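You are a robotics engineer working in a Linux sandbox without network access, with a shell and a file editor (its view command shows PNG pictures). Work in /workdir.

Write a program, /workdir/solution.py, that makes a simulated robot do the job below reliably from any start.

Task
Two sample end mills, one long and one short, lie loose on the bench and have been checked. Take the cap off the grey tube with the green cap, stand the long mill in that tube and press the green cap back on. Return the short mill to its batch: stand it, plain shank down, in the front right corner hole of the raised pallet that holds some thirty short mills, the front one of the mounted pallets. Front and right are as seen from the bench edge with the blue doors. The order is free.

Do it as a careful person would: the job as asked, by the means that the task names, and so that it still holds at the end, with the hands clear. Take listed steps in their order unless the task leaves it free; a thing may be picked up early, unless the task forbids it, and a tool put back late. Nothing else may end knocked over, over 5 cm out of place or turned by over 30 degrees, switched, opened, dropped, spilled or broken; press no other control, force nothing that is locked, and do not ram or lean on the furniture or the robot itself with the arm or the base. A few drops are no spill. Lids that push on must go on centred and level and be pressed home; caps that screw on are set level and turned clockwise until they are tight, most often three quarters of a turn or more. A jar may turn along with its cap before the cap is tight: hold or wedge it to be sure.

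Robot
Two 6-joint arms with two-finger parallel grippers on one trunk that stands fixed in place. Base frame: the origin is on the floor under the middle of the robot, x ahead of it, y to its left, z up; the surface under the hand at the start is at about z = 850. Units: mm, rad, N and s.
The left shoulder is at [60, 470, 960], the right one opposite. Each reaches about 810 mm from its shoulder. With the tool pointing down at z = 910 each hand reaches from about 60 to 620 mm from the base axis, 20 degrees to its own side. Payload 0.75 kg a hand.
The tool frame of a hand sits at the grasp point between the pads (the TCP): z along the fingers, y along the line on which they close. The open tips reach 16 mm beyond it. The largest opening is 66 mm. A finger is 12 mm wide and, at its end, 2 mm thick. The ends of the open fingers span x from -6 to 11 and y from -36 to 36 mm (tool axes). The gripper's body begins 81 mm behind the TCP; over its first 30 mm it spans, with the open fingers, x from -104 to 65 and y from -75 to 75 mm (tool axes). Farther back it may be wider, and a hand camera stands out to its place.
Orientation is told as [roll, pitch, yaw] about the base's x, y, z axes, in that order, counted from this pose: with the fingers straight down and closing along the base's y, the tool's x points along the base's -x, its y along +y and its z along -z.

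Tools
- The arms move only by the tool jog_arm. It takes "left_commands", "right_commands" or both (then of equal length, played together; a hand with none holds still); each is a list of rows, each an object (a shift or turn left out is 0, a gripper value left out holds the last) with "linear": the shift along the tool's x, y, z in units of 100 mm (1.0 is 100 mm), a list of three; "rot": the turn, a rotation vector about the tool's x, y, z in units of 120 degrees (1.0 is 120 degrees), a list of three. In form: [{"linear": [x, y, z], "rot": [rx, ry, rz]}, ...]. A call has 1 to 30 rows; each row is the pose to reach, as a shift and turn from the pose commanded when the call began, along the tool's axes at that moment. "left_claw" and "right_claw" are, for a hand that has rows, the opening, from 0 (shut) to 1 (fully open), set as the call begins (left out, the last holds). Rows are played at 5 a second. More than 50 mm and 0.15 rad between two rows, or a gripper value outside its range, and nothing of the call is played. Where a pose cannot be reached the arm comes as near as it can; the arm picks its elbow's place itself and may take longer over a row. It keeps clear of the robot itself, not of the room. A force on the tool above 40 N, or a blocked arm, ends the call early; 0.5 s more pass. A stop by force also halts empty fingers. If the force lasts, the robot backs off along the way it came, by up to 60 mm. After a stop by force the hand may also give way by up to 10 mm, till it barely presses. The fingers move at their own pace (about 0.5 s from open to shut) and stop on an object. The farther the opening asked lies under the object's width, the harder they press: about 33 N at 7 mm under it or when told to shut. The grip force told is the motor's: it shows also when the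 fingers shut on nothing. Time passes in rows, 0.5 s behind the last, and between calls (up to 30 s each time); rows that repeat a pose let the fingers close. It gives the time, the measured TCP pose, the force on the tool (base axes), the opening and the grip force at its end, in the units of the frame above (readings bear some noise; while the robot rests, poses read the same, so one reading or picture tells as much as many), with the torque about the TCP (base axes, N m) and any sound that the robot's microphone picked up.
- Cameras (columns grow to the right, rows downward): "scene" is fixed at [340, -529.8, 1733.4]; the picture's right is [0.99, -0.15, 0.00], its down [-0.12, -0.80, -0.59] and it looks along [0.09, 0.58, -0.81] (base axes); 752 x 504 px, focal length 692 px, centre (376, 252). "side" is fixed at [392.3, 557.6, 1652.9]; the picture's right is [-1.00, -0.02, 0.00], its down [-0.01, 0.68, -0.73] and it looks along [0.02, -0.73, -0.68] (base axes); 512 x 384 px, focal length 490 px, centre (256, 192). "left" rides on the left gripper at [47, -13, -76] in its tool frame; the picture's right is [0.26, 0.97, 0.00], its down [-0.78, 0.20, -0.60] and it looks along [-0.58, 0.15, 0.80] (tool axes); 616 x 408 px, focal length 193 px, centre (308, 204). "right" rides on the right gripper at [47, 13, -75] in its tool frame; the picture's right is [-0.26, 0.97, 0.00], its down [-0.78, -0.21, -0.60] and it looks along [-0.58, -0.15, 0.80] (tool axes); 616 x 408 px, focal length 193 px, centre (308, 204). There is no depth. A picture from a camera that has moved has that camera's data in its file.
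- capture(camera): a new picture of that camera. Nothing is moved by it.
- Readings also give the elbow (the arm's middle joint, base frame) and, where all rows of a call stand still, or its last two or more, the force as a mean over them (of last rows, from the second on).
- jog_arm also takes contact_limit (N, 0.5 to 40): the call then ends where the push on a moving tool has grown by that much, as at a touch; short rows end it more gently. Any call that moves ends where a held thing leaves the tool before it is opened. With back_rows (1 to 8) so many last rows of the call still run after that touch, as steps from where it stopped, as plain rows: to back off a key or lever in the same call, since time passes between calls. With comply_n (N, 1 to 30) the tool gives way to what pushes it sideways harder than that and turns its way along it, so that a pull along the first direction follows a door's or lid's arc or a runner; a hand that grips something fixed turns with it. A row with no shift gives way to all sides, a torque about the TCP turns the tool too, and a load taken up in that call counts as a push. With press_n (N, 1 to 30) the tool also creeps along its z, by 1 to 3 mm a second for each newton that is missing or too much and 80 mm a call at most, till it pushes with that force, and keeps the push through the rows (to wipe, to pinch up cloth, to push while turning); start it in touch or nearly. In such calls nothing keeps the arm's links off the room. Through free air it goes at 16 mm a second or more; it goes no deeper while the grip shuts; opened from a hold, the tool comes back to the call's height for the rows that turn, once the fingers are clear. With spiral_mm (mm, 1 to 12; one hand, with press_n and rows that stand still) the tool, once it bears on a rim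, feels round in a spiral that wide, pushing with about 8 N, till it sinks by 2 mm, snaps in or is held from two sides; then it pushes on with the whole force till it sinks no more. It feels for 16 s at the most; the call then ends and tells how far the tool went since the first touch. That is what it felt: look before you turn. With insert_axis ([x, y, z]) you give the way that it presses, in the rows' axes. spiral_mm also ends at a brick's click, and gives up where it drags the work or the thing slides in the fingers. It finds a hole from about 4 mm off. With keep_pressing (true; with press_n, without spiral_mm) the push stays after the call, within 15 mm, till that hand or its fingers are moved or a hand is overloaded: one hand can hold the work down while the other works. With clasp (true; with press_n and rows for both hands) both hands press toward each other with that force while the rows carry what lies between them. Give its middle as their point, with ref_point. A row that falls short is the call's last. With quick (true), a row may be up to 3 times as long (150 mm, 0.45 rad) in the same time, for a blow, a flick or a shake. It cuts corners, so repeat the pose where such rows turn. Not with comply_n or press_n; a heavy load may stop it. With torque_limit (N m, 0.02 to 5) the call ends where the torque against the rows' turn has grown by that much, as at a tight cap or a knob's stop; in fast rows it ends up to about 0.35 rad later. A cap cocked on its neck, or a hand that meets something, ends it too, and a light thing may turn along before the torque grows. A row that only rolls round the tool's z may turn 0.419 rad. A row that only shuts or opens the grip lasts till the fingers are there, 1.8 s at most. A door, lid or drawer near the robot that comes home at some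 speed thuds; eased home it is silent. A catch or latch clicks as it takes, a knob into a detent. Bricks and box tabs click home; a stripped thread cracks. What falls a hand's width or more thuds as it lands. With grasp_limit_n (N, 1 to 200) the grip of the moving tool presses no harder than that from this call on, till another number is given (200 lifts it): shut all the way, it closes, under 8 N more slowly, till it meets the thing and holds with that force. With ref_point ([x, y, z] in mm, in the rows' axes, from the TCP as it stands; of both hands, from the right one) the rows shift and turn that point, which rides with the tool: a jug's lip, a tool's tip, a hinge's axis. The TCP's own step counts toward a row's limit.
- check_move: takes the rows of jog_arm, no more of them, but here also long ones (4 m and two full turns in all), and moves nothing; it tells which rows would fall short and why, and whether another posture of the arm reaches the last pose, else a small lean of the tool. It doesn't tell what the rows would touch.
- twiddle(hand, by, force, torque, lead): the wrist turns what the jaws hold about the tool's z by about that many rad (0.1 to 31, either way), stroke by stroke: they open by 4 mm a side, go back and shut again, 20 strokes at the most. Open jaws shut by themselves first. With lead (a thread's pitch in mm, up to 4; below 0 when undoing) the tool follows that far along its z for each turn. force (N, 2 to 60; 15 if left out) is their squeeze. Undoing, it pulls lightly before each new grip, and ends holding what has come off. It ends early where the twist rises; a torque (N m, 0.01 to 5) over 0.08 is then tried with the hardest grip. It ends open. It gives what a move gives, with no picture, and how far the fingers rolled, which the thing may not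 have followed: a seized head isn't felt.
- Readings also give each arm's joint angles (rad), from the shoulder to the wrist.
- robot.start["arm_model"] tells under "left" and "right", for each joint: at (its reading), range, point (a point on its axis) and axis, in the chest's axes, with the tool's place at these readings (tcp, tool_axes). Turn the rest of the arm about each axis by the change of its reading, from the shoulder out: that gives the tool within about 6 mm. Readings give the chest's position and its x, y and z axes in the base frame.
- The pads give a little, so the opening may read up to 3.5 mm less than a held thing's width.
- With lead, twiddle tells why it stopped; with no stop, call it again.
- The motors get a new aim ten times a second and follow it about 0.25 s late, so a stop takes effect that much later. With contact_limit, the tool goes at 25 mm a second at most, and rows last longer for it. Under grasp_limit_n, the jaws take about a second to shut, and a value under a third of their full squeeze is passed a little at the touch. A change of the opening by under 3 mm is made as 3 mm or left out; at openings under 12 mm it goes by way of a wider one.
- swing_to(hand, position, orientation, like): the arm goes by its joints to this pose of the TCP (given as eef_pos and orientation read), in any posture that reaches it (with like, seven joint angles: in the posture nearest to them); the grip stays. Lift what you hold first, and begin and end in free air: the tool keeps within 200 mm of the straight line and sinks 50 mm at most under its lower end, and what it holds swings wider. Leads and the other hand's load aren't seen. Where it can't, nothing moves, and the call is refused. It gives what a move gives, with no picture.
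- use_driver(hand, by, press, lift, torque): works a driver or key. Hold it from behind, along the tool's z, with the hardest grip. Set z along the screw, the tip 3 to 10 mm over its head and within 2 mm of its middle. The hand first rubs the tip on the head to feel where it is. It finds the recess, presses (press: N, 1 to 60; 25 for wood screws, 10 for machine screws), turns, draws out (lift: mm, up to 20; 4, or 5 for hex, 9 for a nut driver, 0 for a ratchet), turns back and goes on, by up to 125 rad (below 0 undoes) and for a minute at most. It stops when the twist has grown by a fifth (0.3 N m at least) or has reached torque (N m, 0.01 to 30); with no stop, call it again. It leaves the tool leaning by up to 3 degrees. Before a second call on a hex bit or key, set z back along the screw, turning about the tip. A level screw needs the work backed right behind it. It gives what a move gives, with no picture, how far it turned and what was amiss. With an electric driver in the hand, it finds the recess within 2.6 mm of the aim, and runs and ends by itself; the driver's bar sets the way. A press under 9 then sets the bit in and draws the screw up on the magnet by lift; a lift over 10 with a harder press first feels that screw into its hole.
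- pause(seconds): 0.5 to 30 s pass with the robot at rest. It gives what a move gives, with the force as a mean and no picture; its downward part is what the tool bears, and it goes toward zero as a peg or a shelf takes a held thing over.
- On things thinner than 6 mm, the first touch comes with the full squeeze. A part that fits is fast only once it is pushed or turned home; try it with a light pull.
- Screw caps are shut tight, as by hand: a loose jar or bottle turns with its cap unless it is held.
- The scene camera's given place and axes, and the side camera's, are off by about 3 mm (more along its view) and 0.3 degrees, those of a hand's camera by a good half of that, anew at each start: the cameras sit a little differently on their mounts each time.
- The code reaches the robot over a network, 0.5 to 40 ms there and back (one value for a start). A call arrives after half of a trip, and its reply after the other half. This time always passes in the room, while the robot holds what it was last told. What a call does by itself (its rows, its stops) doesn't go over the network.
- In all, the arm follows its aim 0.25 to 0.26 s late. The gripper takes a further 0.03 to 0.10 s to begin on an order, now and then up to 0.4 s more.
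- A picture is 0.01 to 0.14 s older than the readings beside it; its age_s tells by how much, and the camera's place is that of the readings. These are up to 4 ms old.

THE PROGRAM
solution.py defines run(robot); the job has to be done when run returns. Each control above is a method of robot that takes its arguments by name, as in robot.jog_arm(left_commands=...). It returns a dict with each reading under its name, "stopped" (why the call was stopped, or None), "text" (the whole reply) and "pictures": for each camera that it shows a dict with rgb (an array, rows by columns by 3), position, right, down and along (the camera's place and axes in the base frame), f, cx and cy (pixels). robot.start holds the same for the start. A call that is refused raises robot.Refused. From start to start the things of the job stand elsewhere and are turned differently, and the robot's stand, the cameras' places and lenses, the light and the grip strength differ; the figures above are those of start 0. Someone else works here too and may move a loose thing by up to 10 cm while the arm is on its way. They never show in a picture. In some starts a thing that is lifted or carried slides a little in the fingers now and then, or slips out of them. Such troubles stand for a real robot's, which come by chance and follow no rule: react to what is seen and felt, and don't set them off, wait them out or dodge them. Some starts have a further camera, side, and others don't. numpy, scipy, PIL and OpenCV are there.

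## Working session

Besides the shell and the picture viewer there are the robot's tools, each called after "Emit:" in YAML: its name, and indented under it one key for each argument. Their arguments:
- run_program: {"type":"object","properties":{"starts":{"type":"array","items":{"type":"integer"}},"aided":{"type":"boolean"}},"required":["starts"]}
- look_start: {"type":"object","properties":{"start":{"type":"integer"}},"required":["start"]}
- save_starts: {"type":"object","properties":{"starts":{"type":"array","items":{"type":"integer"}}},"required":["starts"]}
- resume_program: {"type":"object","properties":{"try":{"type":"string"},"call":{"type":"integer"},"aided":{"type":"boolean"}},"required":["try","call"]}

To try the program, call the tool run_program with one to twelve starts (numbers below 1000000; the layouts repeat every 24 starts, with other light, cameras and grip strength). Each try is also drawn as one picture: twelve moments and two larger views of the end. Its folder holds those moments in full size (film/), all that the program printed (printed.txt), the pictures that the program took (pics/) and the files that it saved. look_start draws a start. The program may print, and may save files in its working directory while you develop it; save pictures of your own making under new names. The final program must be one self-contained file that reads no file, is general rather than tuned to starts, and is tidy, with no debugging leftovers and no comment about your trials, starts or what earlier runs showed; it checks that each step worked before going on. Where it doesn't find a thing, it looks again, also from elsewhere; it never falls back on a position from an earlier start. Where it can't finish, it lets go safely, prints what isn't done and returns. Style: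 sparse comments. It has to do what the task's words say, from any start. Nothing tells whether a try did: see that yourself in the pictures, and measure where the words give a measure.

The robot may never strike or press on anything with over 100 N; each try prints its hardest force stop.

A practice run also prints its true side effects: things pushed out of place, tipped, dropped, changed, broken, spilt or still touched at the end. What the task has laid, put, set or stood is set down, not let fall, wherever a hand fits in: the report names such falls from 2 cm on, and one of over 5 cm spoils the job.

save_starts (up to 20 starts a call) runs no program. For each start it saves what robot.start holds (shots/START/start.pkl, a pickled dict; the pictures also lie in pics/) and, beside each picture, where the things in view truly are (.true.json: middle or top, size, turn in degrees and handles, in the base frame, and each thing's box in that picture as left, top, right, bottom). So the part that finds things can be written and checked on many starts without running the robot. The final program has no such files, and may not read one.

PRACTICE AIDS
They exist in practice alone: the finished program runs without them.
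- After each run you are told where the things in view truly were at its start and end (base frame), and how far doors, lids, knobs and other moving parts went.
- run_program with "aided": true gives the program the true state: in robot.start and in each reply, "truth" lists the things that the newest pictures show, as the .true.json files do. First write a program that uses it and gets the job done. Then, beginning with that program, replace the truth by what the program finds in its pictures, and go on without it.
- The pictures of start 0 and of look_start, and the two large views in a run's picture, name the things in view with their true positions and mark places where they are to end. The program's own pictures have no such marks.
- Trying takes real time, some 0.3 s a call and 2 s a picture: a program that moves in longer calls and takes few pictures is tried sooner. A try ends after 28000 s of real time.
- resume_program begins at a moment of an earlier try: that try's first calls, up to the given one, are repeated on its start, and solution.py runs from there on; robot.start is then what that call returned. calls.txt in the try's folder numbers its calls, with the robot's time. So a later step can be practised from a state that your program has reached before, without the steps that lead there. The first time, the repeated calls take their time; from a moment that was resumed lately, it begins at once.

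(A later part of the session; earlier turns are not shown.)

```bash
cd /workdir && ls -la . src dev runs runs/* | head -150
```

```text
.:
total 1092
drwxr-xr-x  9 agent agent   4096 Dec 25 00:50 .
drwxr-xr-x 22 root  root    4096 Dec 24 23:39 ..
-rw-r--r--  1 agent agent   7325 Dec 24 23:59 base.py
-rw-r--r--  1 agent agent   1063 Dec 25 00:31 build.py
-rw-r--r--  1 agent agent 725572 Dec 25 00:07 cal.pkl
-rw-r--r--  1 agent agent 116009 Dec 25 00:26 cal2.pkl
-rw-r--r--  1 agent agent  31637 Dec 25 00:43 cal3.pkl
-rw-r--r--  1 agent agent    190 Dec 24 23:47 crop.py
drwxr-xr-x  2 agent agent   4096 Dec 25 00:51 dev
-rw-r--r--  1 agent agent   1397 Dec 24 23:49 e1.py
-rw-r--r--  1 agent agent    695 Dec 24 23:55 e2.py
-rw-r--r--  1 agent agent   1958 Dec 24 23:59 e3.py
-rw-r--r--  1 agent agent   1987 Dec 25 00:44 lib.py
-rw-r--r--  1 agent agent    658 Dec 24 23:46 mont.py
-rw-r--r--  1 agent agent   5022 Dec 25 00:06 pal.py
drwxr-xr-x  2 agent agent   4096 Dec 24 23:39 pics
drwxr-xr-x 15 agent agent   4096 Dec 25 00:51 runs
drwxr-xr-x 34 agent agent   4096 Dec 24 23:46 shots
-rw-r--r--  1 agent agent    396 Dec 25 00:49 show.py
-rw-r--r--  1 agent agent  42218 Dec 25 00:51 solution.py
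drwxr-xr-x  2 agent agent   4096 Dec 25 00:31 src
drwxr-xr-x  3 agent agent   4096 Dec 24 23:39 start0
-rw-r--r--  1 agent agent    972 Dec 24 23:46 summ.py
-rw-r--r--  1 agent agent    629 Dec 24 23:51 t1.py
-rw-r--r--  1 agent agent    953 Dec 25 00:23 t10.py
-rw-r--r--  1 agent agent    841 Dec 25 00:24 t11.py
-rw-r--r--  1 agent agent   1738 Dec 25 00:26 t12.py
-rw-r--r--  1 agent agent   1055 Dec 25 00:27 t13.py
-rw-r--r--  1 agent agent    798 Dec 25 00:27 t14.py
-rw-r--r--  1 agent agent   1666 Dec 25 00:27 t15.py
-rw-r--r--  1 agent agent    740 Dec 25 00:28 t16.py
-rw-r--r--  1 agent agent    767 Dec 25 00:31 t17.py
-rw-r--r--  1 agent agent    539 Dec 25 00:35 t18.py
-rw-r--r--  1 agent agent   2876 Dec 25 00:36 t19.py
-rw-r--r--  1 agent agent   1595 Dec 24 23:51 t2.py
-rw-r--r--  1 agent agent    433 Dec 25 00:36 t20.py
-rw-r--r--  1 agent agent   1197 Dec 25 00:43 t21.py
-rw-r--r--  1 agent agent    534 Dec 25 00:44 t22.py
-rw-r--r--  1 agent agent    332 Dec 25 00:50 t23.py
-rw-r--r--  1 agent agent   1033 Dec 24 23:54 t3.py
-rw-r--r--  1 agent agent    551 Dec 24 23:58 t4.py
-rw-r--r--  1 agent agent    734 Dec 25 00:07 t5.py
-rw-r--r--  1 agent agent   1386 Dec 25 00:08 t6.py
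-rw-r--r--  1 agent agent    780 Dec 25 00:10 t7.py
-rw-r--r--  1 agent agent    855 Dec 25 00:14 t8.py
-rw-r--r--  1 agent agent    826 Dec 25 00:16 t9.py
drwxr-xr-x  2 agent agent   4096 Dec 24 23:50 v
-rw-r--r--  1 agent agent   1209 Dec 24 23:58 vt.py

dev:
total 24
drwxr-xr-x 2 agent agent 4096 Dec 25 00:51 .
drwxr-xr-x 9 agent agent 4096 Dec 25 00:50 ..
-rw-r--r-- 1 agent agent 2535 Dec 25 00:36 logger.py
-rw-r--r-- 1 agent agent  736 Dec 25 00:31 x1.py
-rw-r--r-- 1 agent agent 2455 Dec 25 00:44 x2.py
-rw-r--r-- 1 agent agent 2374 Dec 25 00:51 x3.py

runs:
total 60
drwxr-xr-x 15 agent agent 4096 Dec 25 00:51 .
drwxr-xr-x  9 agent agent 4096 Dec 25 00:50 ..
drwxr-xr-x  4 agent agent 4096 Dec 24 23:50 003_start0
drwxr-xr-x  4 agent agent 4096 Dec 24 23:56 004_start1
drwxr-xr-x  4 agent agent 4096 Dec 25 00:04 005_start0
drwxr-xr-x  4 agent agent 4096 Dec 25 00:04 005_start1
drwxr-xr-x  4 agent agent 4096 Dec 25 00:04 005_start3
drwxr-xr-x  4 agent agent 4096 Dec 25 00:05 005_start6
drwxr-xr-x  4 agent agent 4096 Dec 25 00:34 006_start0
drwxr-xr-x  4 agent agent 4096 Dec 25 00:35 006_start3
drwxr-xr-x  4 agent agent 4096 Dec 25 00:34 006_start7
drwxr-xr-x  4 agent agent 4096 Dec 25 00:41 007_start3
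drwxr-xr-x  4 agent agent 4096 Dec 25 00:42 007_start7
drwxr-xr-x  4 agent agent 4096 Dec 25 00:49 008_start7
drwxr-xr-x  4 agent agent 4096 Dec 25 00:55 009_start3

runs/003_start0:
total 13280
drwxr-xr-x  4 agent agent     4096 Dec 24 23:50 .
drwxr-xr-x 15 agent agent     4096 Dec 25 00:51 ..
-rw-r--r--  1 agent agent     1448 Jan  1  1970 calls.txt
drwxr-xr-x  2 agent agent     4096 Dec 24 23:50 film
-rw-r--r--  1 agent agent  1295452 Jan  1  1970 film.png
-rw-r--r--  1 agent agent 12256933 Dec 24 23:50 log.pkl
drwxr-xr-x  2 agent agent     4096 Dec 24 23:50 pics
-rw-r--r--  1 agent agent    13825 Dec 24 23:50 printed.txt
-rw-r--r--  1 agent agent     3297 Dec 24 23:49 solution.py

runs/004_start1:
total 4704
drwxr-xr-x  4 agent agent    4096 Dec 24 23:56 .
drwxr-xr-x 15 agent agent    4096 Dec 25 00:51 ..
-rw-r--r--  1 agent agent     947 Jan  1  1970 calls.txt
drwxr-xr-x  2 agent agent    4096 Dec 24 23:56 film
-rw-r--r--  1 agent agent 1293026 Jan  1  1970 film.png
-rw-r--r--  1 agent agent 3483520 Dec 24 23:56 log.pkl
drwxr-xr-x  2 agent agent    4096 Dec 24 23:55 pics
-rw-r--r--  1 agent agent    5530 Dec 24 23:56 printed.txt
-rw-r--r--  1 agent agent    5300 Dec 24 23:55 solution.py

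runs/005_start0:
total 16692
drwxr-xr-x  4 agent agent     4096 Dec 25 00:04 .
drwxr-xr-x 15 agent agent     4096 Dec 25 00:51 ..
-rw-r--r--  1 agent agent     1673 Jan  1  1970 calls.txt
drwxr-xr-x  2 agent agent     4096 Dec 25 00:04 film
-rw-r--r--  1 agent agent  1321058 Jan  1  1970 film.png
-rw-r--r--  1 agent agent 15732397 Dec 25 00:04 log.pkl
drwxr-xr-x  2 agent agent     4096 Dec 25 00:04 pics
-rw-r--r--  1 agent agent     1783 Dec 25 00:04 printed.txt
-rw-r--r--  1 agent agent     9283 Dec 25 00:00 solution.py

runs/005_start1:
total 28768
drwxr-xr-x  4 agent agent     4096 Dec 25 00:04 .
drwxr-xr-x 15 agent agent     4096 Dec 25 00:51 ..
-rw-r--r--  1 agent agent     2836 Jan  1  1970 calls.txt
drwxr-xr-x  2 agent agent     4096 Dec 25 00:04 film
-rw-r--r--  1 agent agent  1361714 Jan  1  1970 film.png
-rw-r--r--  1 agent agent 28050590 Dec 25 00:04 log.pkl
drwxr-xr-x  2 agent agent     4096 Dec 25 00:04 pics
-rw-r--r--  1 agent agent     3588 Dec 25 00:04 printed.txt
-rw-r--r--  1 agent agent     9283 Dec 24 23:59 solution.py

runs/005_start3:
total 16488
drwxr-xr-x  4 agent agent     4096 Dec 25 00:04 .
drwxr-xr-x 15 agent agent     4096 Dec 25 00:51 ..
-rw-r--r--  1 agent agent     1315 Jan  1  1970 calls.txt
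drwxr-xr-x  2 agent agent     4096 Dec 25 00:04 film
-rw-r--r--  1 agent agent  1205189 Jan  1  1970 film.png
-rw-r--r--  1 agent agent 15636031 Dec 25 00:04 log.pkl
drwxr-xr-x  2 agent agent     4096 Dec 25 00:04 pics
-rw-r--r--  1 agent agent     1740 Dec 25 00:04 printed.txt
-rw-r--r--  1 agent agent     9283 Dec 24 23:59 solution.py

runs/005_start6:
total 16704
drwxr-xr-x  4 agent agent     4096 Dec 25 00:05 .
drwxr-xr-x 15 agent agent     4096 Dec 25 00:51 ..
-rw-r--r--  1 agent agent     1500 Jan  1  1970 calls.txt
drwxr-xr-x  2 agent agent     4096 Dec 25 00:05 film
-rw-r--r--  1 agent agent  1375547 Jan  1  1970 film.png
-rw-r--r--  1 agent agent 15687953 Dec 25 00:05 log.pkl
drwxr-xr-x  2 agent agent     4096 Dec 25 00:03 pics
-rw-r--r--  1 agent agent     1793 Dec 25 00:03 printed.txt
-rw-r--r--  1 agent agent     9283 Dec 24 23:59 solution.py
```

```bash
cd /workdir && cat src/a_geometry.py src/b_pallet.py
```

```text
"""Pack the long end mill into its tube and return the short one to its pallet."""
import itertools

import cv2
import numpy as np
from scipy.optimize import least_squares
from scipy.spatial.transform import Rotation

# Sizes and heights in mm.
BENCH = 850.0
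MILL_R = 5.0
LONG, SHORT = 128.0, 89.0
TUBE_R, TUBE_H = 14.0, 134.0
CAP_R, CAP_H, CAP_OVERLAP = 16.25, 14.0, 11.0
PLATE, HOLE_DEPTH, PITCH, COLUMNS, ROWS = BENCH + 161.0, 34.0, 20.0, 8, 12

X, Y, Z = np.eye(3)
DOWN = np.diag([-1.0, 1.0, -1.0])


class Trouble(Exception):
    """A step did not work and may be tried again."""


def unit(v):
    v = np.asarray(v, float)
    return v / np.linalg.norm(v, axis=-1, keepdims=True)


def turn(vector):
    return Rotation.from_rotvec(vector).as_matrix()


def turn_of(matrix):
    return Rotation.from_matrix(matrix).as_rotvec()


def about(i, j, angle):
    c, s = np.cos(angle), np.sin(angle)
    matrix = np.zeros(np.shape(angle) + (3, 3))
    matrix[..., i, i], matrix[..., j, j], matrix[..., j, i], matrix[..., i, j] = c, c, s, -s
    matrix[..., 3 - i - j, 3 - i - j] = 1
    return matrix


def about_y(angle):
    return about(2, 0, angle)


def about_z(angle):
    return about(0, 1, angle)


def heading(a):
    return np.array([np.cos(a), np.sin(a), 0.0])


def bearing(v):
    return np.arctan2(v[1], v[0])


def wrap(a):
    return (a + np.pi) % (2 * np.pi) - np.pi


def at_height(p, z):
    return np.array([p[0], p[1], z], float)


def axes(z, x):
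    """Tool axes with the fingers along z and the camera side toward x."""
    z = unit(z)
    x = unit(np.asarray(x, float) - z * np.dot(x, z))
    return np.column_stack([x, np.cross(z, x), z])


def aimed(yaw, dip):
    """Tool axes pointing along yaw and dip below level, the camera underneath."""
    h = heading(yaw)
    return axes(h * np.cos(dip) - Z * np.sin(dip), -h * np.sin(dip) - Z * np.cos(dip))


class View:
    """A picture with the pose of its camera."""

    def __init__(self, rgb, position, rotation, focal, centre):
        self.rgb, self.p, self.R, self.f, self.c = rgb, position, rotation, focal, centre

    @classmethod
    def of(cls, picture):
        u, _, vt = np.linalg.svd(np.column_stack([picture[k] for k in ("right", "down", "along")]))
        centre = np.array([picture["cx"], picture["cy"]], float) - 0.5
        return cls(np.asarray(picture["rgb"]), np.array(picture["position"], float), u @ vt, picture["f"], centre)

    def placed(self, position, rotation):
        return View(self.rgb, position, rotation, self.f, self.c)

    def nudged(self, by):
        return self.placed(self.p + by[:3], turn(by[3:]) @ self.R)

    def grey(self):
        return self.rgb.astype(np.float32).mean(axis=2)

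    def project(self, points):
        q = (np.asarray(points, float) - self.p) @ self.R
        return q[..., :2] / np.maximum(q[..., 2:], 1e-3) * self.f + self.c

    def shows(self, points, margin=1):
        uv = self.project(points)
        return ((uv >= margin) & (uv <= np.array(self.rgb.shape[1::-1]) - 1 - margin)).all(axis=-1)

    def rays(self, pixels):
        xy = (np.asarray(pixels, float) - self.c) / self.f
        return unit(np.concatenate([xy, np.ones_like(xy[..., :1])], axis=-1) @ self.R.T)

    def on_level(self, pixels, z):
        d = self.rays(pixels)
        return self.p + d * (z - self.p[2]) / np.minimum(d[..., 2:], -1e-6)

    def sample(self, image, points):
        uv = np.clip(self.project(points), -1e4, 1e4).astype(np.float32)
        return cv2.remap(image, uv[..., 0], uv[..., 1], cv2.INTER_LINEAR, borderMode=cv2.BORDER_REPLICATE)

    def scale(self, point):
        """Pixels per mm at a point."""
        return self.f / max((point - self.p) @ self.R[:, 2], 1.0)


def level_grid(x0, x1, y0, y1, z, step):
    x, y = np.meshgrid(np.arange(x0, x1 + step / 2, step), np.arange(y0, y1 + step / 2, step))
    return np.dstack([x, y, np.full(x.shape, z)])


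def blur(image, sigma):
    return cv2.GaussianBlur(image, (0, 0), sigma)


def vertex(a, b, c):
    """Offset of the extremum of the parabola through three samples."""
    bend = a - 2 * b + c
    return np.clip(0.5 * (a - c) / np.where(np.abs(bend) < 1e-9, 1e-9, bend), -1, 1)


# ---- The pallet. Its frame has the origin in the front right hole of the top plate.

def plate_drawing(box, step):
    """Expected brightness of the pallet's top: plate 1, openings 0, rails brighter."""
    far_x, far_y = PITCH * (COLUMNS - 0.5), PITCH * (ROWS - 0.5)
    grid, total = level_grid(*box, 0, step), 0
    for dx, dy in itertools.product((-0.33, 0, 0.33), repeat=2):
        x, y = grid[..., 0] + dx * step, grid[..., 1] + dy * step
        u, v = (x + 10) % PITCH - 10, (y + 10) % PITCH - 10
        opening = (np.hypot(u, v) < 6.9) | (np.abs(u) + np.abs(v) > 15.5)
        plate = (x > -10) & (x < far_x) & (y > -10) & (y < far_y)
        rails = (x > -13) & (x < far_x + 3) & (y > -23) & (y < far_y + 13)
        total = total + np.where(plate, 1.0 - opening, np.where(rails, 1.3, 0.55))
    return (total / 9).astype(np.float32)


def contrast(image, step):
    detail = image - blur(image, 9 / step)
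    return detail / np.sqrt(blur(detail * detail, 12 / step) + 0.01)


PLATE_BOX = (-20, 160, -30, 250)
PLATE_DRAWING = contrast(plate_drawing(PLATE_BOX, 2.5), 2.5)
CELL_DRAWING = plate_drawing((9, 31, 9, 31), 0.5)


def without_glints(patch):
    level = np.percentile(patch, 68)
    return np.maximum(np.minimum(patch, 2.2 * level - patch), 0.35 * level).astype(np.float32)


def match_holes(view, grey, reach):
    """Finds holes near where a view in the pallet's frame expects them: (cell, pixel, quality)."""
    step, found = 0.5, []
    n = int(reach / step)
    around = level_grid(-11 - reach, 11 + reach, -11 - reach, 11 + reach, 0, step)
    for cell in itertools.product(range(COLUMNS), range(ROWS)):
        hole = at_height(np.array(cell) * PITCH, 0)
        if not view.shows(hole + around[::len(around) - 1, ::len(around) - 1]).all():
            continue
        uv = view.project([hole, hole + X, hole + Y])
        scales = np.linalg.svd(uv[1:] - uv[0])[1]
        if scales[1] < 0.25:
            continue
        drawing = blur(CELL_DRAWING, max(0.6, 0.6 / scales.mean() / step))
        fit = cv2.matchTemplate(without_glints(view.sample(grey, hole + around)), drawing, cv2.TM_CCOEFF_NORMED)
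        j, i = np.unravel_index(fit.argmax(), fit.shape)
        if fit[j, i] > 0.45 and 0 < i < 2 * n and 0 < j < 2 * n:
            shift = np.array([i + vertex(*fit[j, i - 1:i + 2]) - n, j + vertex(*fit[j - 1:j + 2, i]) - n, 0]) * step
            found.append((cell, view.project(hole + shift), fit[j, i]))
    return found


def lock_on_holes(view, grey, reaches=(5, 3, 2), slack=(12.0, 0.06)):
    """Moves a view in the pallet's frame till the holes fit. Gives it, these holes and their summed quality."""
    by = np.zeros(6)
    for reach in reaches:
        found = match_holes(view.nudged(by), grey, reach)
        if len(found) < 8:
            return None
        holes = np.array([at_height(np.array(f[0]) * PITCH, 0) for f in found])
        pixels, quality = np.array([f[1] for f in found]), np.array([f[2] for f in found])

        def misfit(b):
            off = (view.nudged(b).project(holes) - pixels) * 2 * quality[:, None] ** 2
            return np.r_[off.ravel(), 0.2 * b[:3] / slack[0], 0.2 * b[3:] / slack[1]]
        by = least_squares(misfit, by, loss="cauchy", f_scale=0.15 * reach, x_scale=[1] * 3 + [0.005] * 3).x
    view = view.nudged(by)
    good = np.linalg.norm(view.project(holes) - pixels, axis=1) < 0.7
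    return (view, holes[good], quality[good].sum()) if good.sum() >= 8 else None


def plate_scores(view, log_grey, box):
    """How well the whole plate fits with its origin at each point of a box in the view's frame."""
    grid = level_grid(*(np.array(box) + PLATE_BOX), 0, 2.5)
    seen = view.shows(grid).astype(np.float32)
    image = contrast(view.sample(log_grey, grid), 2.5) * cv2.erode(seen, np.ones((5, 5)))
    return cv2.matchTemplate(image, PLATE_DRAWING, cv2.TM_CCORR) / PLATE_DRAWING.size


def border_drawings(box):
    """The plate's border in a box, and what the box would show if the holes went on."""
    inward = np.array([40 if box[0] < 60 else -40] * 2 + [40 if box[2] < 100 else -40] * 2)
    return box, blur(plate_drawing(box, 1.0), 0.8), blur(plate_drawing(np.array(box) + inward, 1.0), 0.8)


BORDERS = ([border_drawings((x, x + 40, y, y + 38)) for x in (-18, 20, 60, 100, 118) for y in (-27, 209)] +
           [border_drawings((x, x + 27, y, y + 40)) for x in (-16, 129) for y in range(-10, 230, 40)])


def border_score(view, grey):
    """Tells the plate from its shifts by whole holes."""
    total = 0.0
    for box, border, endless in BORDERS:
        grid = level_grid(*box, 0, 1.0)
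        if view.shows(grid).all():
            image = view.sample(grey, grid)
            image = np.log(np.minimum(image, 1.15 * np.percentile(image, 80)) + 15).astype(np.float32)
            fits = [max(cv2.matchTemplate(image, t, cv2.TM_CCOEFF_NORMED)[0, 0], 0) for t in (border, endless)]
            total += float(fits[0] ** 3 - fits[1] ** 3)
    return total


def find_plate(view, box, turns):
    """Searches a box of the base frame for the plate. Gives the view in the pallet's frame, the holes
    that it shows and by how much the border tells that place from the next best."""
    grey = view.grey()
    log_grey = np.log(blur(grey, 0.7) + 12)
    lifted = view.nudged(np.r_[0, 0, -PLATE, 0, 0, 0])
    guesses = []
    for vector in turns:
        scores = plate_scores(lifted.nudged(np.r_[0, 0, 0, vector]), log_grey, box)
        j, i = np.unravel_index(scores.argmax(), scores.shape)
        guesses.append((scores[j, i], np.r_[-box[0] - 2.5 * i, -box[2] - 2.5 * j, 0, vector]))
    guesses.sort(key=lambda guess: -guess[0])
    locks = [lock for _, guess in guesses[:3] if (lock := lock_on_holes(lifted.nudged(guess), grey))]
    if not locks:
        return None
    locked = max(locks, key=lambda lock: lock[2])[0]
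    shifts = [locked.nudged(np.r_[i * PITCH, j * PITCH, 0, 0, 0, 0]) for i in range(-3, 4) for j in range(-4, 5)]
    scores = np.array([border_score(shifted, grey) for shifted in shifts])
    second, best = np.argsort(scores)[-2:]
    lock = lock_on_holes(shifts[best], grey, (2,))
    return lock and (lock[0], lock[1], (scores[best] - scores[second]) * (scores[best] > 0.9))
```

```bash
cd /workdir && cat src/c_kinematics.py src/d_arm.py
```

```text
# ---- The arms' geometry. Joint angles count as for the right arm; the left arm's readings are mirrored.

SHOULDER = {"left": np.array([60.0, 470.0, 960.0]), "right": np.array([60.0, -470.0, 960.0])}
SIGNS = {"left": np.array([-1.0, 1, 1, -1, 1, -1]), "right": np.ones(6)}
UPPER_ARM, FOREARM, HAND = np.array([59.5, 0.0, 300.0]), 300.0, 199.8
LOW = np.array([-3.05, -1.81, 0.04, -3.05, -1.83, -3.05])
HIGH = np.array([3.05, 1.22, 3.10, 3.05, 2.19, 3.05])
TCP = np.zeros(3)
WIDEST = 66.0


class Model:
    """An arm with its 17 errors: shift and turn of its foot, five joint zeros, shift and turn of its camera."""

    def __init__(self, side, errors):
        self.errors = errors
        self.shoulder, self.foot = SHOULDER[side] + errors[:3], turn(errors[3:6])
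        self.zeros = np.r_[0, errors[6:11]]
        self.camera_shift, self.camera_turn = errors[11:14], turn(errors[14:])

    def postures(self, p, R):
        """The elbow-up joint readings that give a pose of the TCP."""
        wrist = (p - R[:, 2] * HAND - self.shoulder) @ self.foot
        upper, kink = np.linalg.norm(UPPER_ARM), np.arctan2(UPPER_ARM[0], UPPER_ARM[2])
        cosine = (wrist @ wrist - upper ** 2 - FOREARM ** 2) / (2 * upper * FOREARM)
        if abs(cosine) > 1:
            return []
        bend = np.arccos(cosine)
        lean = np.arctan2(np.hypot(*wrist[:2]), wrist[2]) - np.arctan2(FOREARM * np.sin(bend), upper + FOREARM * cosine)
        w = (self.foot @ about_z(bearing(wrist)) @ about_y(lean + bend)).T @ R
        return [wrap(np.array([bearing(wrist), lean - kink, bend + kink, np.arctan2(s * w[1, 2], s * w[0, 2]),
                               s * np.arccos(np.clip(w[2, 2], -1, 1)), np.arctan2(s * w[2, 1], -s * w[2, 0])])
                     - self.zeros) for s in (1, -1)]

    def solve(self, p, R, seed, at=TCP, loose=False):
        """Joint readings near seed that bring the tool's point `at` to p. If loose, the heading counts little."""
        weight = np.array([1, 1, 1, 400, 400, 6 if loose else 400])
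        q = seed.copy()
        for _ in range(25):
            chain = Chain(self, q)
            point = chain.point(at)
            miss = np.r_[p - point, turn_of(R @ chain.R.T)] * weight
            rows = np.vstack([chain.jacobian(point) * weight[:, None], 3 * np.eye(6)])
            step = np.linalg.lstsq(rows, np.r_[miss, 3 * (seed - q)], rcond=None)[0]
            q += step / max(1, np.abs(step).max() / 0.3)
            if np.abs(step).max() < 1e-5:
                break
        return q if np.linalg.norm(miss) < 4 else None


class Chain:
    """The places of an arm's links for joint readings of shape (..., 6)."""

    def __init__(self, model, q):
        q = q + model.zeros
        waist = model.foot @ about_z(q[..., 0])
        upper = waist @ about_y(q[..., 1])
        fore = upper @ about_y(q[..., 2])
        rolled = fore @ about_z(q[..., 3])
        self.R = rolled @ about_y(q[..., 4]) @ about_z(q[..., 5])
        self.shoulder = model.shoulder
        self.elbow = self.shoulder + upper @ UPPER_ARM
        self.wrist = self.elbow + fore[..., 2] * FOREARM
        self.p = self.wrist + self.R[..., 2] * HAND
        self.axes = [waist[..., 2], waist[..., 1], waist[..., 1], fore[..., 2], rolled[..., 1], self.R[..., 2]]

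    def point(self, local):
        return self.p + self.R @ local

    def local(self, point):
        return (point - self.p) @ self.R

    def jacobian(self, point):
        pivots = np.array([self.shoulder, self.shoulder, self.elbow, self.wrist, self.wrist, self.wrist])
        return np.hstack([np.cross(self.axes, point - pivots), self.axes]).T

    def spheres(self, carried):
        """The arm as rows of x, y, z, radius: the spheres carried in the tool's frame, forearm, upper arm."""
        centres = [self.p[..., None, :] + carried[:, :3] @ np.swapaxes(self.R, -1, -2)]
        share = np.linspace(0, 1, 7)[:, None]
        for a, b in ((self.wrist, self.elbow), (self.elbow, self.shoulder)):
            centres.append(a[..., None, :] + share * (b - a)[..., None, :])
        centres = np.concatenate(centres, axis=-2)
        radii = np.r_[carried[:, 3], [38] * 7, [50] * 7]
        return np.concatenate([centres, np.broadcast_to(radii[:, None], centres.shape[:-1] + (1,))], axis=-1)


def workable(q, spare=0.04, least_bend=0.5):
    return q is not None and (q > LOW + spare).all() and (q < HIGH - spare).all() and q[2] > least_bend


# ---- What the arms have to keep clear of.

FURNITURE = np.array([
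    (-28, 170, -48, 268, 0, PLATE + 2),       # the raised pallet
    (-8, 150, 45, 230, 0, PLATE + 57),        # its mills
    (50, 150, -8, 230, 0, PLATE + 57),
    (170, 900, -100, 900, 0, BENCH + 300),    # the pallets behind it
    (-62, 900, -400, -98, 0, BENCH + 42),     # the loose pallet
    (-70, 900, -900, -280, 0, BENCH + 200),   # scales
    (-45, 900, 268, 900, 0, BENCH + 140),     # gauge and slide
    (-300, -260, 655, 780, 0, BENCH + 100),   # the other tubes
    (-62, 900, 238, 900, BENCH + 415, 3000),  # the gantry
    (-105, 900, 450, 900, BENCH + 380, 3000),
], float)


def hand_spheres(width):
    """The gripper as rows of x, y, z, radius in the tool's frame."""
    finger = [(0, 1, 11, 5), (1, 2, 2, 6), (2, 4, -9, 8), (2, 7, -22, 11), (2, 11, -40, 16), (2, 12, -62, 22)]
    rail = [(x, y, -96, 21) for x in (-8, 18) for y in range(-60, 61, 30)]
    cover = [(x, y, z, 22) for x in (-88, -62) for y in (-11, 11) for z in (-97, -121)]
    rest = [(48, -13, -86, 21), (48, 13, -86, 21), (0, 0, -135, 44), (0, 0, -168, 42)]
    return np.array([(x, s * (width / 2 + y), z, r) for x, y, z, r in finger for s in (1, -1)] + rail + cover + rest)


def rod_spheres(a, b, radius):
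    count = int(np.linalg.norm(b - a) / (1.2 * radius)) + 2
    return np.column_stack([np.linspace(a, b, count), np.full(count, radius)])


def gap_between(spheres, others):
    """The least distance of spheres (..., n, 4) from others (..., m, 4)."""
    apart = np.linalg.norm(spheres[..., :, None, :3] - others[..., None, :, :3], axis=-1)
    return (apart - spheres[..., :, None, 3] - others[..., None, :, 3]).min(axis=(-1, -2))


def gap_to_furniture(spheres):
    centres = spheres[..., None, :3]
    outside = np.maximum(FURNITURE[:, ::2] - centres, centres - FURNITURE[:, 1::2])
    return (np.linalg.norm(np.maximum(outside, 0), axis=-1) - spheres[..., 3:]).min(axis=(-1, -2))


# ---- Moving an arm. Places are in the pallet's frame, with heights as in the base frame.

USUAL_PALLET = np.array([631.0, -107.0, 0.0])
LAG_MIDDLE = np.array([0, -21.5, -6, 0, -1.5, 0]) / 1000
SWEEP = np.array([500, 500, 400, 130, 200, 100])
LAG_SPREAD = np.array([2.5, 18, 9, 2.5, 3.5, 3]) / 1000


def tool_axes(orientation):
    return Rotation.from_euler("xyz", orientation).as_matrix() @ DOWN


class Arm:
    """One arm. Its joints stick, so each is commanded ahead by the lag that it has lately shown."""

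    def __init__(self, robot, side):
        self.robot, self.side, self.other = robot, side, None
        self.nominal = Model(side, np.zeros(17))
        self.model = Model(side, np.r_[-USUAL_PALLET, np.zeros(14)])
        self.lag = {1: LAG_MIDDLE + LAG_SPREAD, -1: LAG_MIDDLE - LAG_SPREAD}
        self.load, self.floor = np.zeros((0, 4)), BENCH + TUBE_H
        self.random = np.random.default_rng(1)
        self.read(robot.start)
        self.command, self.still = None, True
        camera, hand = View.of(robot.start["pictures"][side]), Chain(self.nominal, self.q)
        self.mount = hand.local(camera.p), hand.R.T @ camera.R

    def read(self, reply):
        q = np.array(reply[self.side + "_joint angles"])[[0, 1, 3, 4, 5, 6]] * SIGNS[self.side]
        self.q = self.sharpened(q, np.array(reply[self.side + "_eef_pos"]), tool_axes(reply[self.side + "_orientation"]))
        self.width = reply[self.side + "_grip_width"]
        self.force = np.array(reply[self.side + "_ft_force"])

    def sharpened(self, q, p, R):
        """Joint readings corrected by a reading of the pose, which has more digits."""
        hand, weight = Chain(self.nominal, q), np.array([0.006] * 3 + [1] * 3)
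        rows = np.vstack([hand.jacobian(hand.p) * weight[:, None], 0.5 * np.eye(6)])
        miss = np.r_[p - hand.p, turn_of(R @ hand.R.T)] * weight
        return q + np.linalg.lstsq(rows, np.r_[miss, np.zeros(6)], rcond=None)[0]

    def call(self, control, **arguments):
        reply = getattr(self.robot, control)(**arguments)
        self.read(reply)
        self.other.read(reply)
        self.still = self.other.still = control == "pause"
        return reply["stopped"]

    def hand(self, q=None):
        return Chain(self.model, self.q if q is None else q)

    def camera(self, q, model=None):
        model = model or self.model
        hand = Chain(model, q)
        return hand.point(self.mount[0] + model.camera_shift), hand.R @ model.camera_turn @ self.mount[1]

    def look(self):
        if not self.still:
            self.call("pause", seconds=0.5)
        view = View.of(self.robot.capture(camera=self.side)["pictures"][self.side])
        R = view.R @ self.mount[1].T
        self.q = self.sharpened(self.q, view.p - R @ self.mount[0], R)
        return view.placed(*self.camera(self.q))

    def spheres(self, q=None, width=None):
        return self.hand(q).spheres(np.vstack([self.load, hand_spheres(self.width if width is None else width)]))

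    def clearance(self, q, things=(), width=None):
        """The least distance, for each posture, from the furniture, the given things and the robot itself."""
        spheres = self.spheres(q, width)
        return np.min([gap_to_furniture(spheres), gap_between(spheres, np.vstack([self.other.spheres(), *things])),
                       gap_between(spheres[..., :-16, :], spheres[..., -12:, :]) + 20,
                       (spheres[..., :-7, 2] - spheres[..., :-7, 3]).min(axis=-1) - self.floor], axis=0)

    def route(self, goal, things, margin):
        """Postures to pass on a clear way to the goal, found by growing a tree of them from either end."""
        ends = self.clearance(np.array([self.q, goal]), things)
        need = min(margin, *(ends - 0.25 * np.abs(ends) - 1))

        def clear(a, b):
            return self.clearance(np.linspace(a, b, int(np.linalg.norm((b - a) * SWEEP) / 15) + 2), things).min() >= need

        def nearest(ways, q):
            return min(ways, key=lambda way: np.linalg.norm((way[-1] - q) * SWEEP))
        trees, way = ([[self.q]], [[goal]]), [self.q, goal] if clear(self.q, goal) else None
        for attempt in range(1500):
            if way:
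                break
            grown, facing = trees[attempt % 2], trees[1 - attempt % 2]
            aim = self.q + self.random.random() * (goal - self.q) + self.random.normal(0, 1, 6) * 130 / SWEEP
            branch = nearest(grown, aim)
            q = branch[-1] + (aim - branch[-1]) * min(1, self.random.uniform(20, 150) / np.linalg.norm((aim - branch[-1]) * SWEEP))
            if workable(q, least_bend=0.3) and clear(branch[-1], q):
                grown.append(branch + [q])
                if clear(q, nearest(facing, q)[-1]):
                    way = (grown[-1] + nearest(facing, q)[::-1])[::-1 if attempt % 2 else 1]
        if way is None:
            raise Trouble("no clear way for the %s arm" % self.side)
        short = way[:1]
        while len(way) > 1:
            way = way[next((i for i in range(len(way) - 1, 1, -1) if clear(way[0], way[i])), 1):]
            short.append(way[0])
        return short[1:]

    def swing(self, command):
        hand, like = Chain(self.nominal, command), command * SIGNS[self.side]
        stopped = self.call("swing_to", hand=self.side, position=hand.p.tolist(), like=np.insert(like, 2, 0).tolist(),
                            orientation=Rotation.from_matrix(hand.R @ DOWN).as_euler("xyz").tolist())
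        self.command = None if stopped else command
        return stopped

    def rest(self):
        """Commands the arm to stay where it is, without pushing."""
        command = self.q + self.ahead(np.zeros(6))
        if self.command is not None:
            self.send([command])
            return
        try:
            self.swing(command)
        except self.robot.Refused:
            pass
        self.command = command

    def ahead(self, sense):
        return np.where(sense > 0, self.lag[1], np.where(sense < 0, self.lag[-1], (self.lag[1] + self.lag[-1]) / 2))

    def travel(self, goal, things=(), margin=25):
        """Goes through free air to a posture."""
        for via in self.route(goal, things, margin):
            start = self.q
            for q in np.linspace(start, via, int(np.abs((via - start) * [2, 2, 1.5, 1, 1, 0.6]).max() / 0.8) + 2)[1:]:
                if self.swing(np.clip(q + self.ahead(np.round(q - self.q, 2)), LOW, HIGH)):
                    self.rest()
                    raise Trouble("the %s arm was stopped on its way" % self.side)
        self.rest()

    def send(self, commands, width=None, **options):
        """Plays joint commands as rows."""
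        if self.command is None:
            self.rest()
        dense = []
        for a, b in zip([self.command, *commands], commands):
            ends = Chain(self.nominal, np.array([a, b]))
            rows = max(np.linalg.norm(ends.p[1] - ends.p[0]) / 40, np.linalg.norm(turn_of(ends.R[0].T @ ends.R[1])) / 0.12)
            dense += list(np.linspace(a, b, int(rows) + 2)[1:])
        if width is not None:
            options[self.side + "_claw"] = float(np.clip(width / WIDEST, 0, 1))
        for first in range(0, len(dense), 30):
            part = np.array(dense[first:first + 30])
            start, poses = Chain(self.nominal, self.command), Chain(self.nominal, part)
            rows = [{"linear": (start.local(p) / 100).tolist(), "rot": (turn_of(start.R.T @ R) / np.radians(120)).tolist()}
                    for p, R in zip(poses.p, poses.R)]
            stopped = self.call("jog_arm", **{self.side + "_commands": rows}, **options)
            self.command = None if stopped else part[-1]
            if stopped:
                return stopped
        return None

    def path(self, p, R, at=TCP, loose=False, step=20.0, start=None):
        """Postures along the straight way of the tool's point `at` to p, or None."""
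        q = self.q if start is None else start
        hand = self.hand(q)
        here, swivel = hand.point(at), turn_of(R @ hand.R.T)
        count = int(max(np.linalg.norm(p - here) / step, np.linalg.norm(swivel) / 0.08)) + 1
        path = []
        for share in np.arange(1, count + 1) / count:
            q = self.model.solve(here + share * (p - here), turn(share * swivel) @ hand.R, q, at, loose)
            if not workable(q, 0.01, 0.35):
                return None
            path.append(q)

    def follow(self, path, learn=True):
        """Runs along postures and then takes the strain off the joints."""
        aim, sense, commands = self.q, np.zeros(6), []
        for q in path:
            moves = np.abs(q - aim) > 0.0007
            sense, aim = np.where(moves, np.sign(q - aim), sense), np.where(moves, q, aim)
            commands.append(aim + self.ahead(sense))
        stopped = self.send(commands + [commands[-1], aim + self.ahead(0 * sense)])
        if stopped:
            self.rest()
            raise Trouble("the %s arm was stopped: %s" % (self.side, stopped))
        if learn:
            miss = np.clip(aim - self.q, -0.006, 0.006)
            for s in (1, -1):
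                self.lag[s] = self.lag[s] + miss * np.where(sense == s, 0.6, 0.3) * np.abs(sense)

    def move(self, p, R, at=TCP, loose=False, step=20.0, within=None, learn=True):
        """Goes straight to a pose; with `within` it corrects till it is that near. Gives what is left."""
        for _ in range(5 if within else 1):
            path = self.path(p, R, at, loose, step)
            if path is None:
                raise Trouble("out of the %s arm's reach" % self.side)
            self.follow(path, learn)
            left = p - self.hand().point(at)
            if np.linalg.norm(left) < (within or 0):
                break
        return left

    def grip(self, width, **options):
        """Sets the opening, 0 to hold, and gives the opening reached."""
        if self.command is None:
            self.rest()
        self.send([self.command] * 4, width, **options)
        return self.width

    def park(self, things=()):
        sign = SIGNS[self.side][0]
        self.travel(np.array([0.2 * sign, -0.35, 1.55, 0, 1.6, 0]), things, 35)
```

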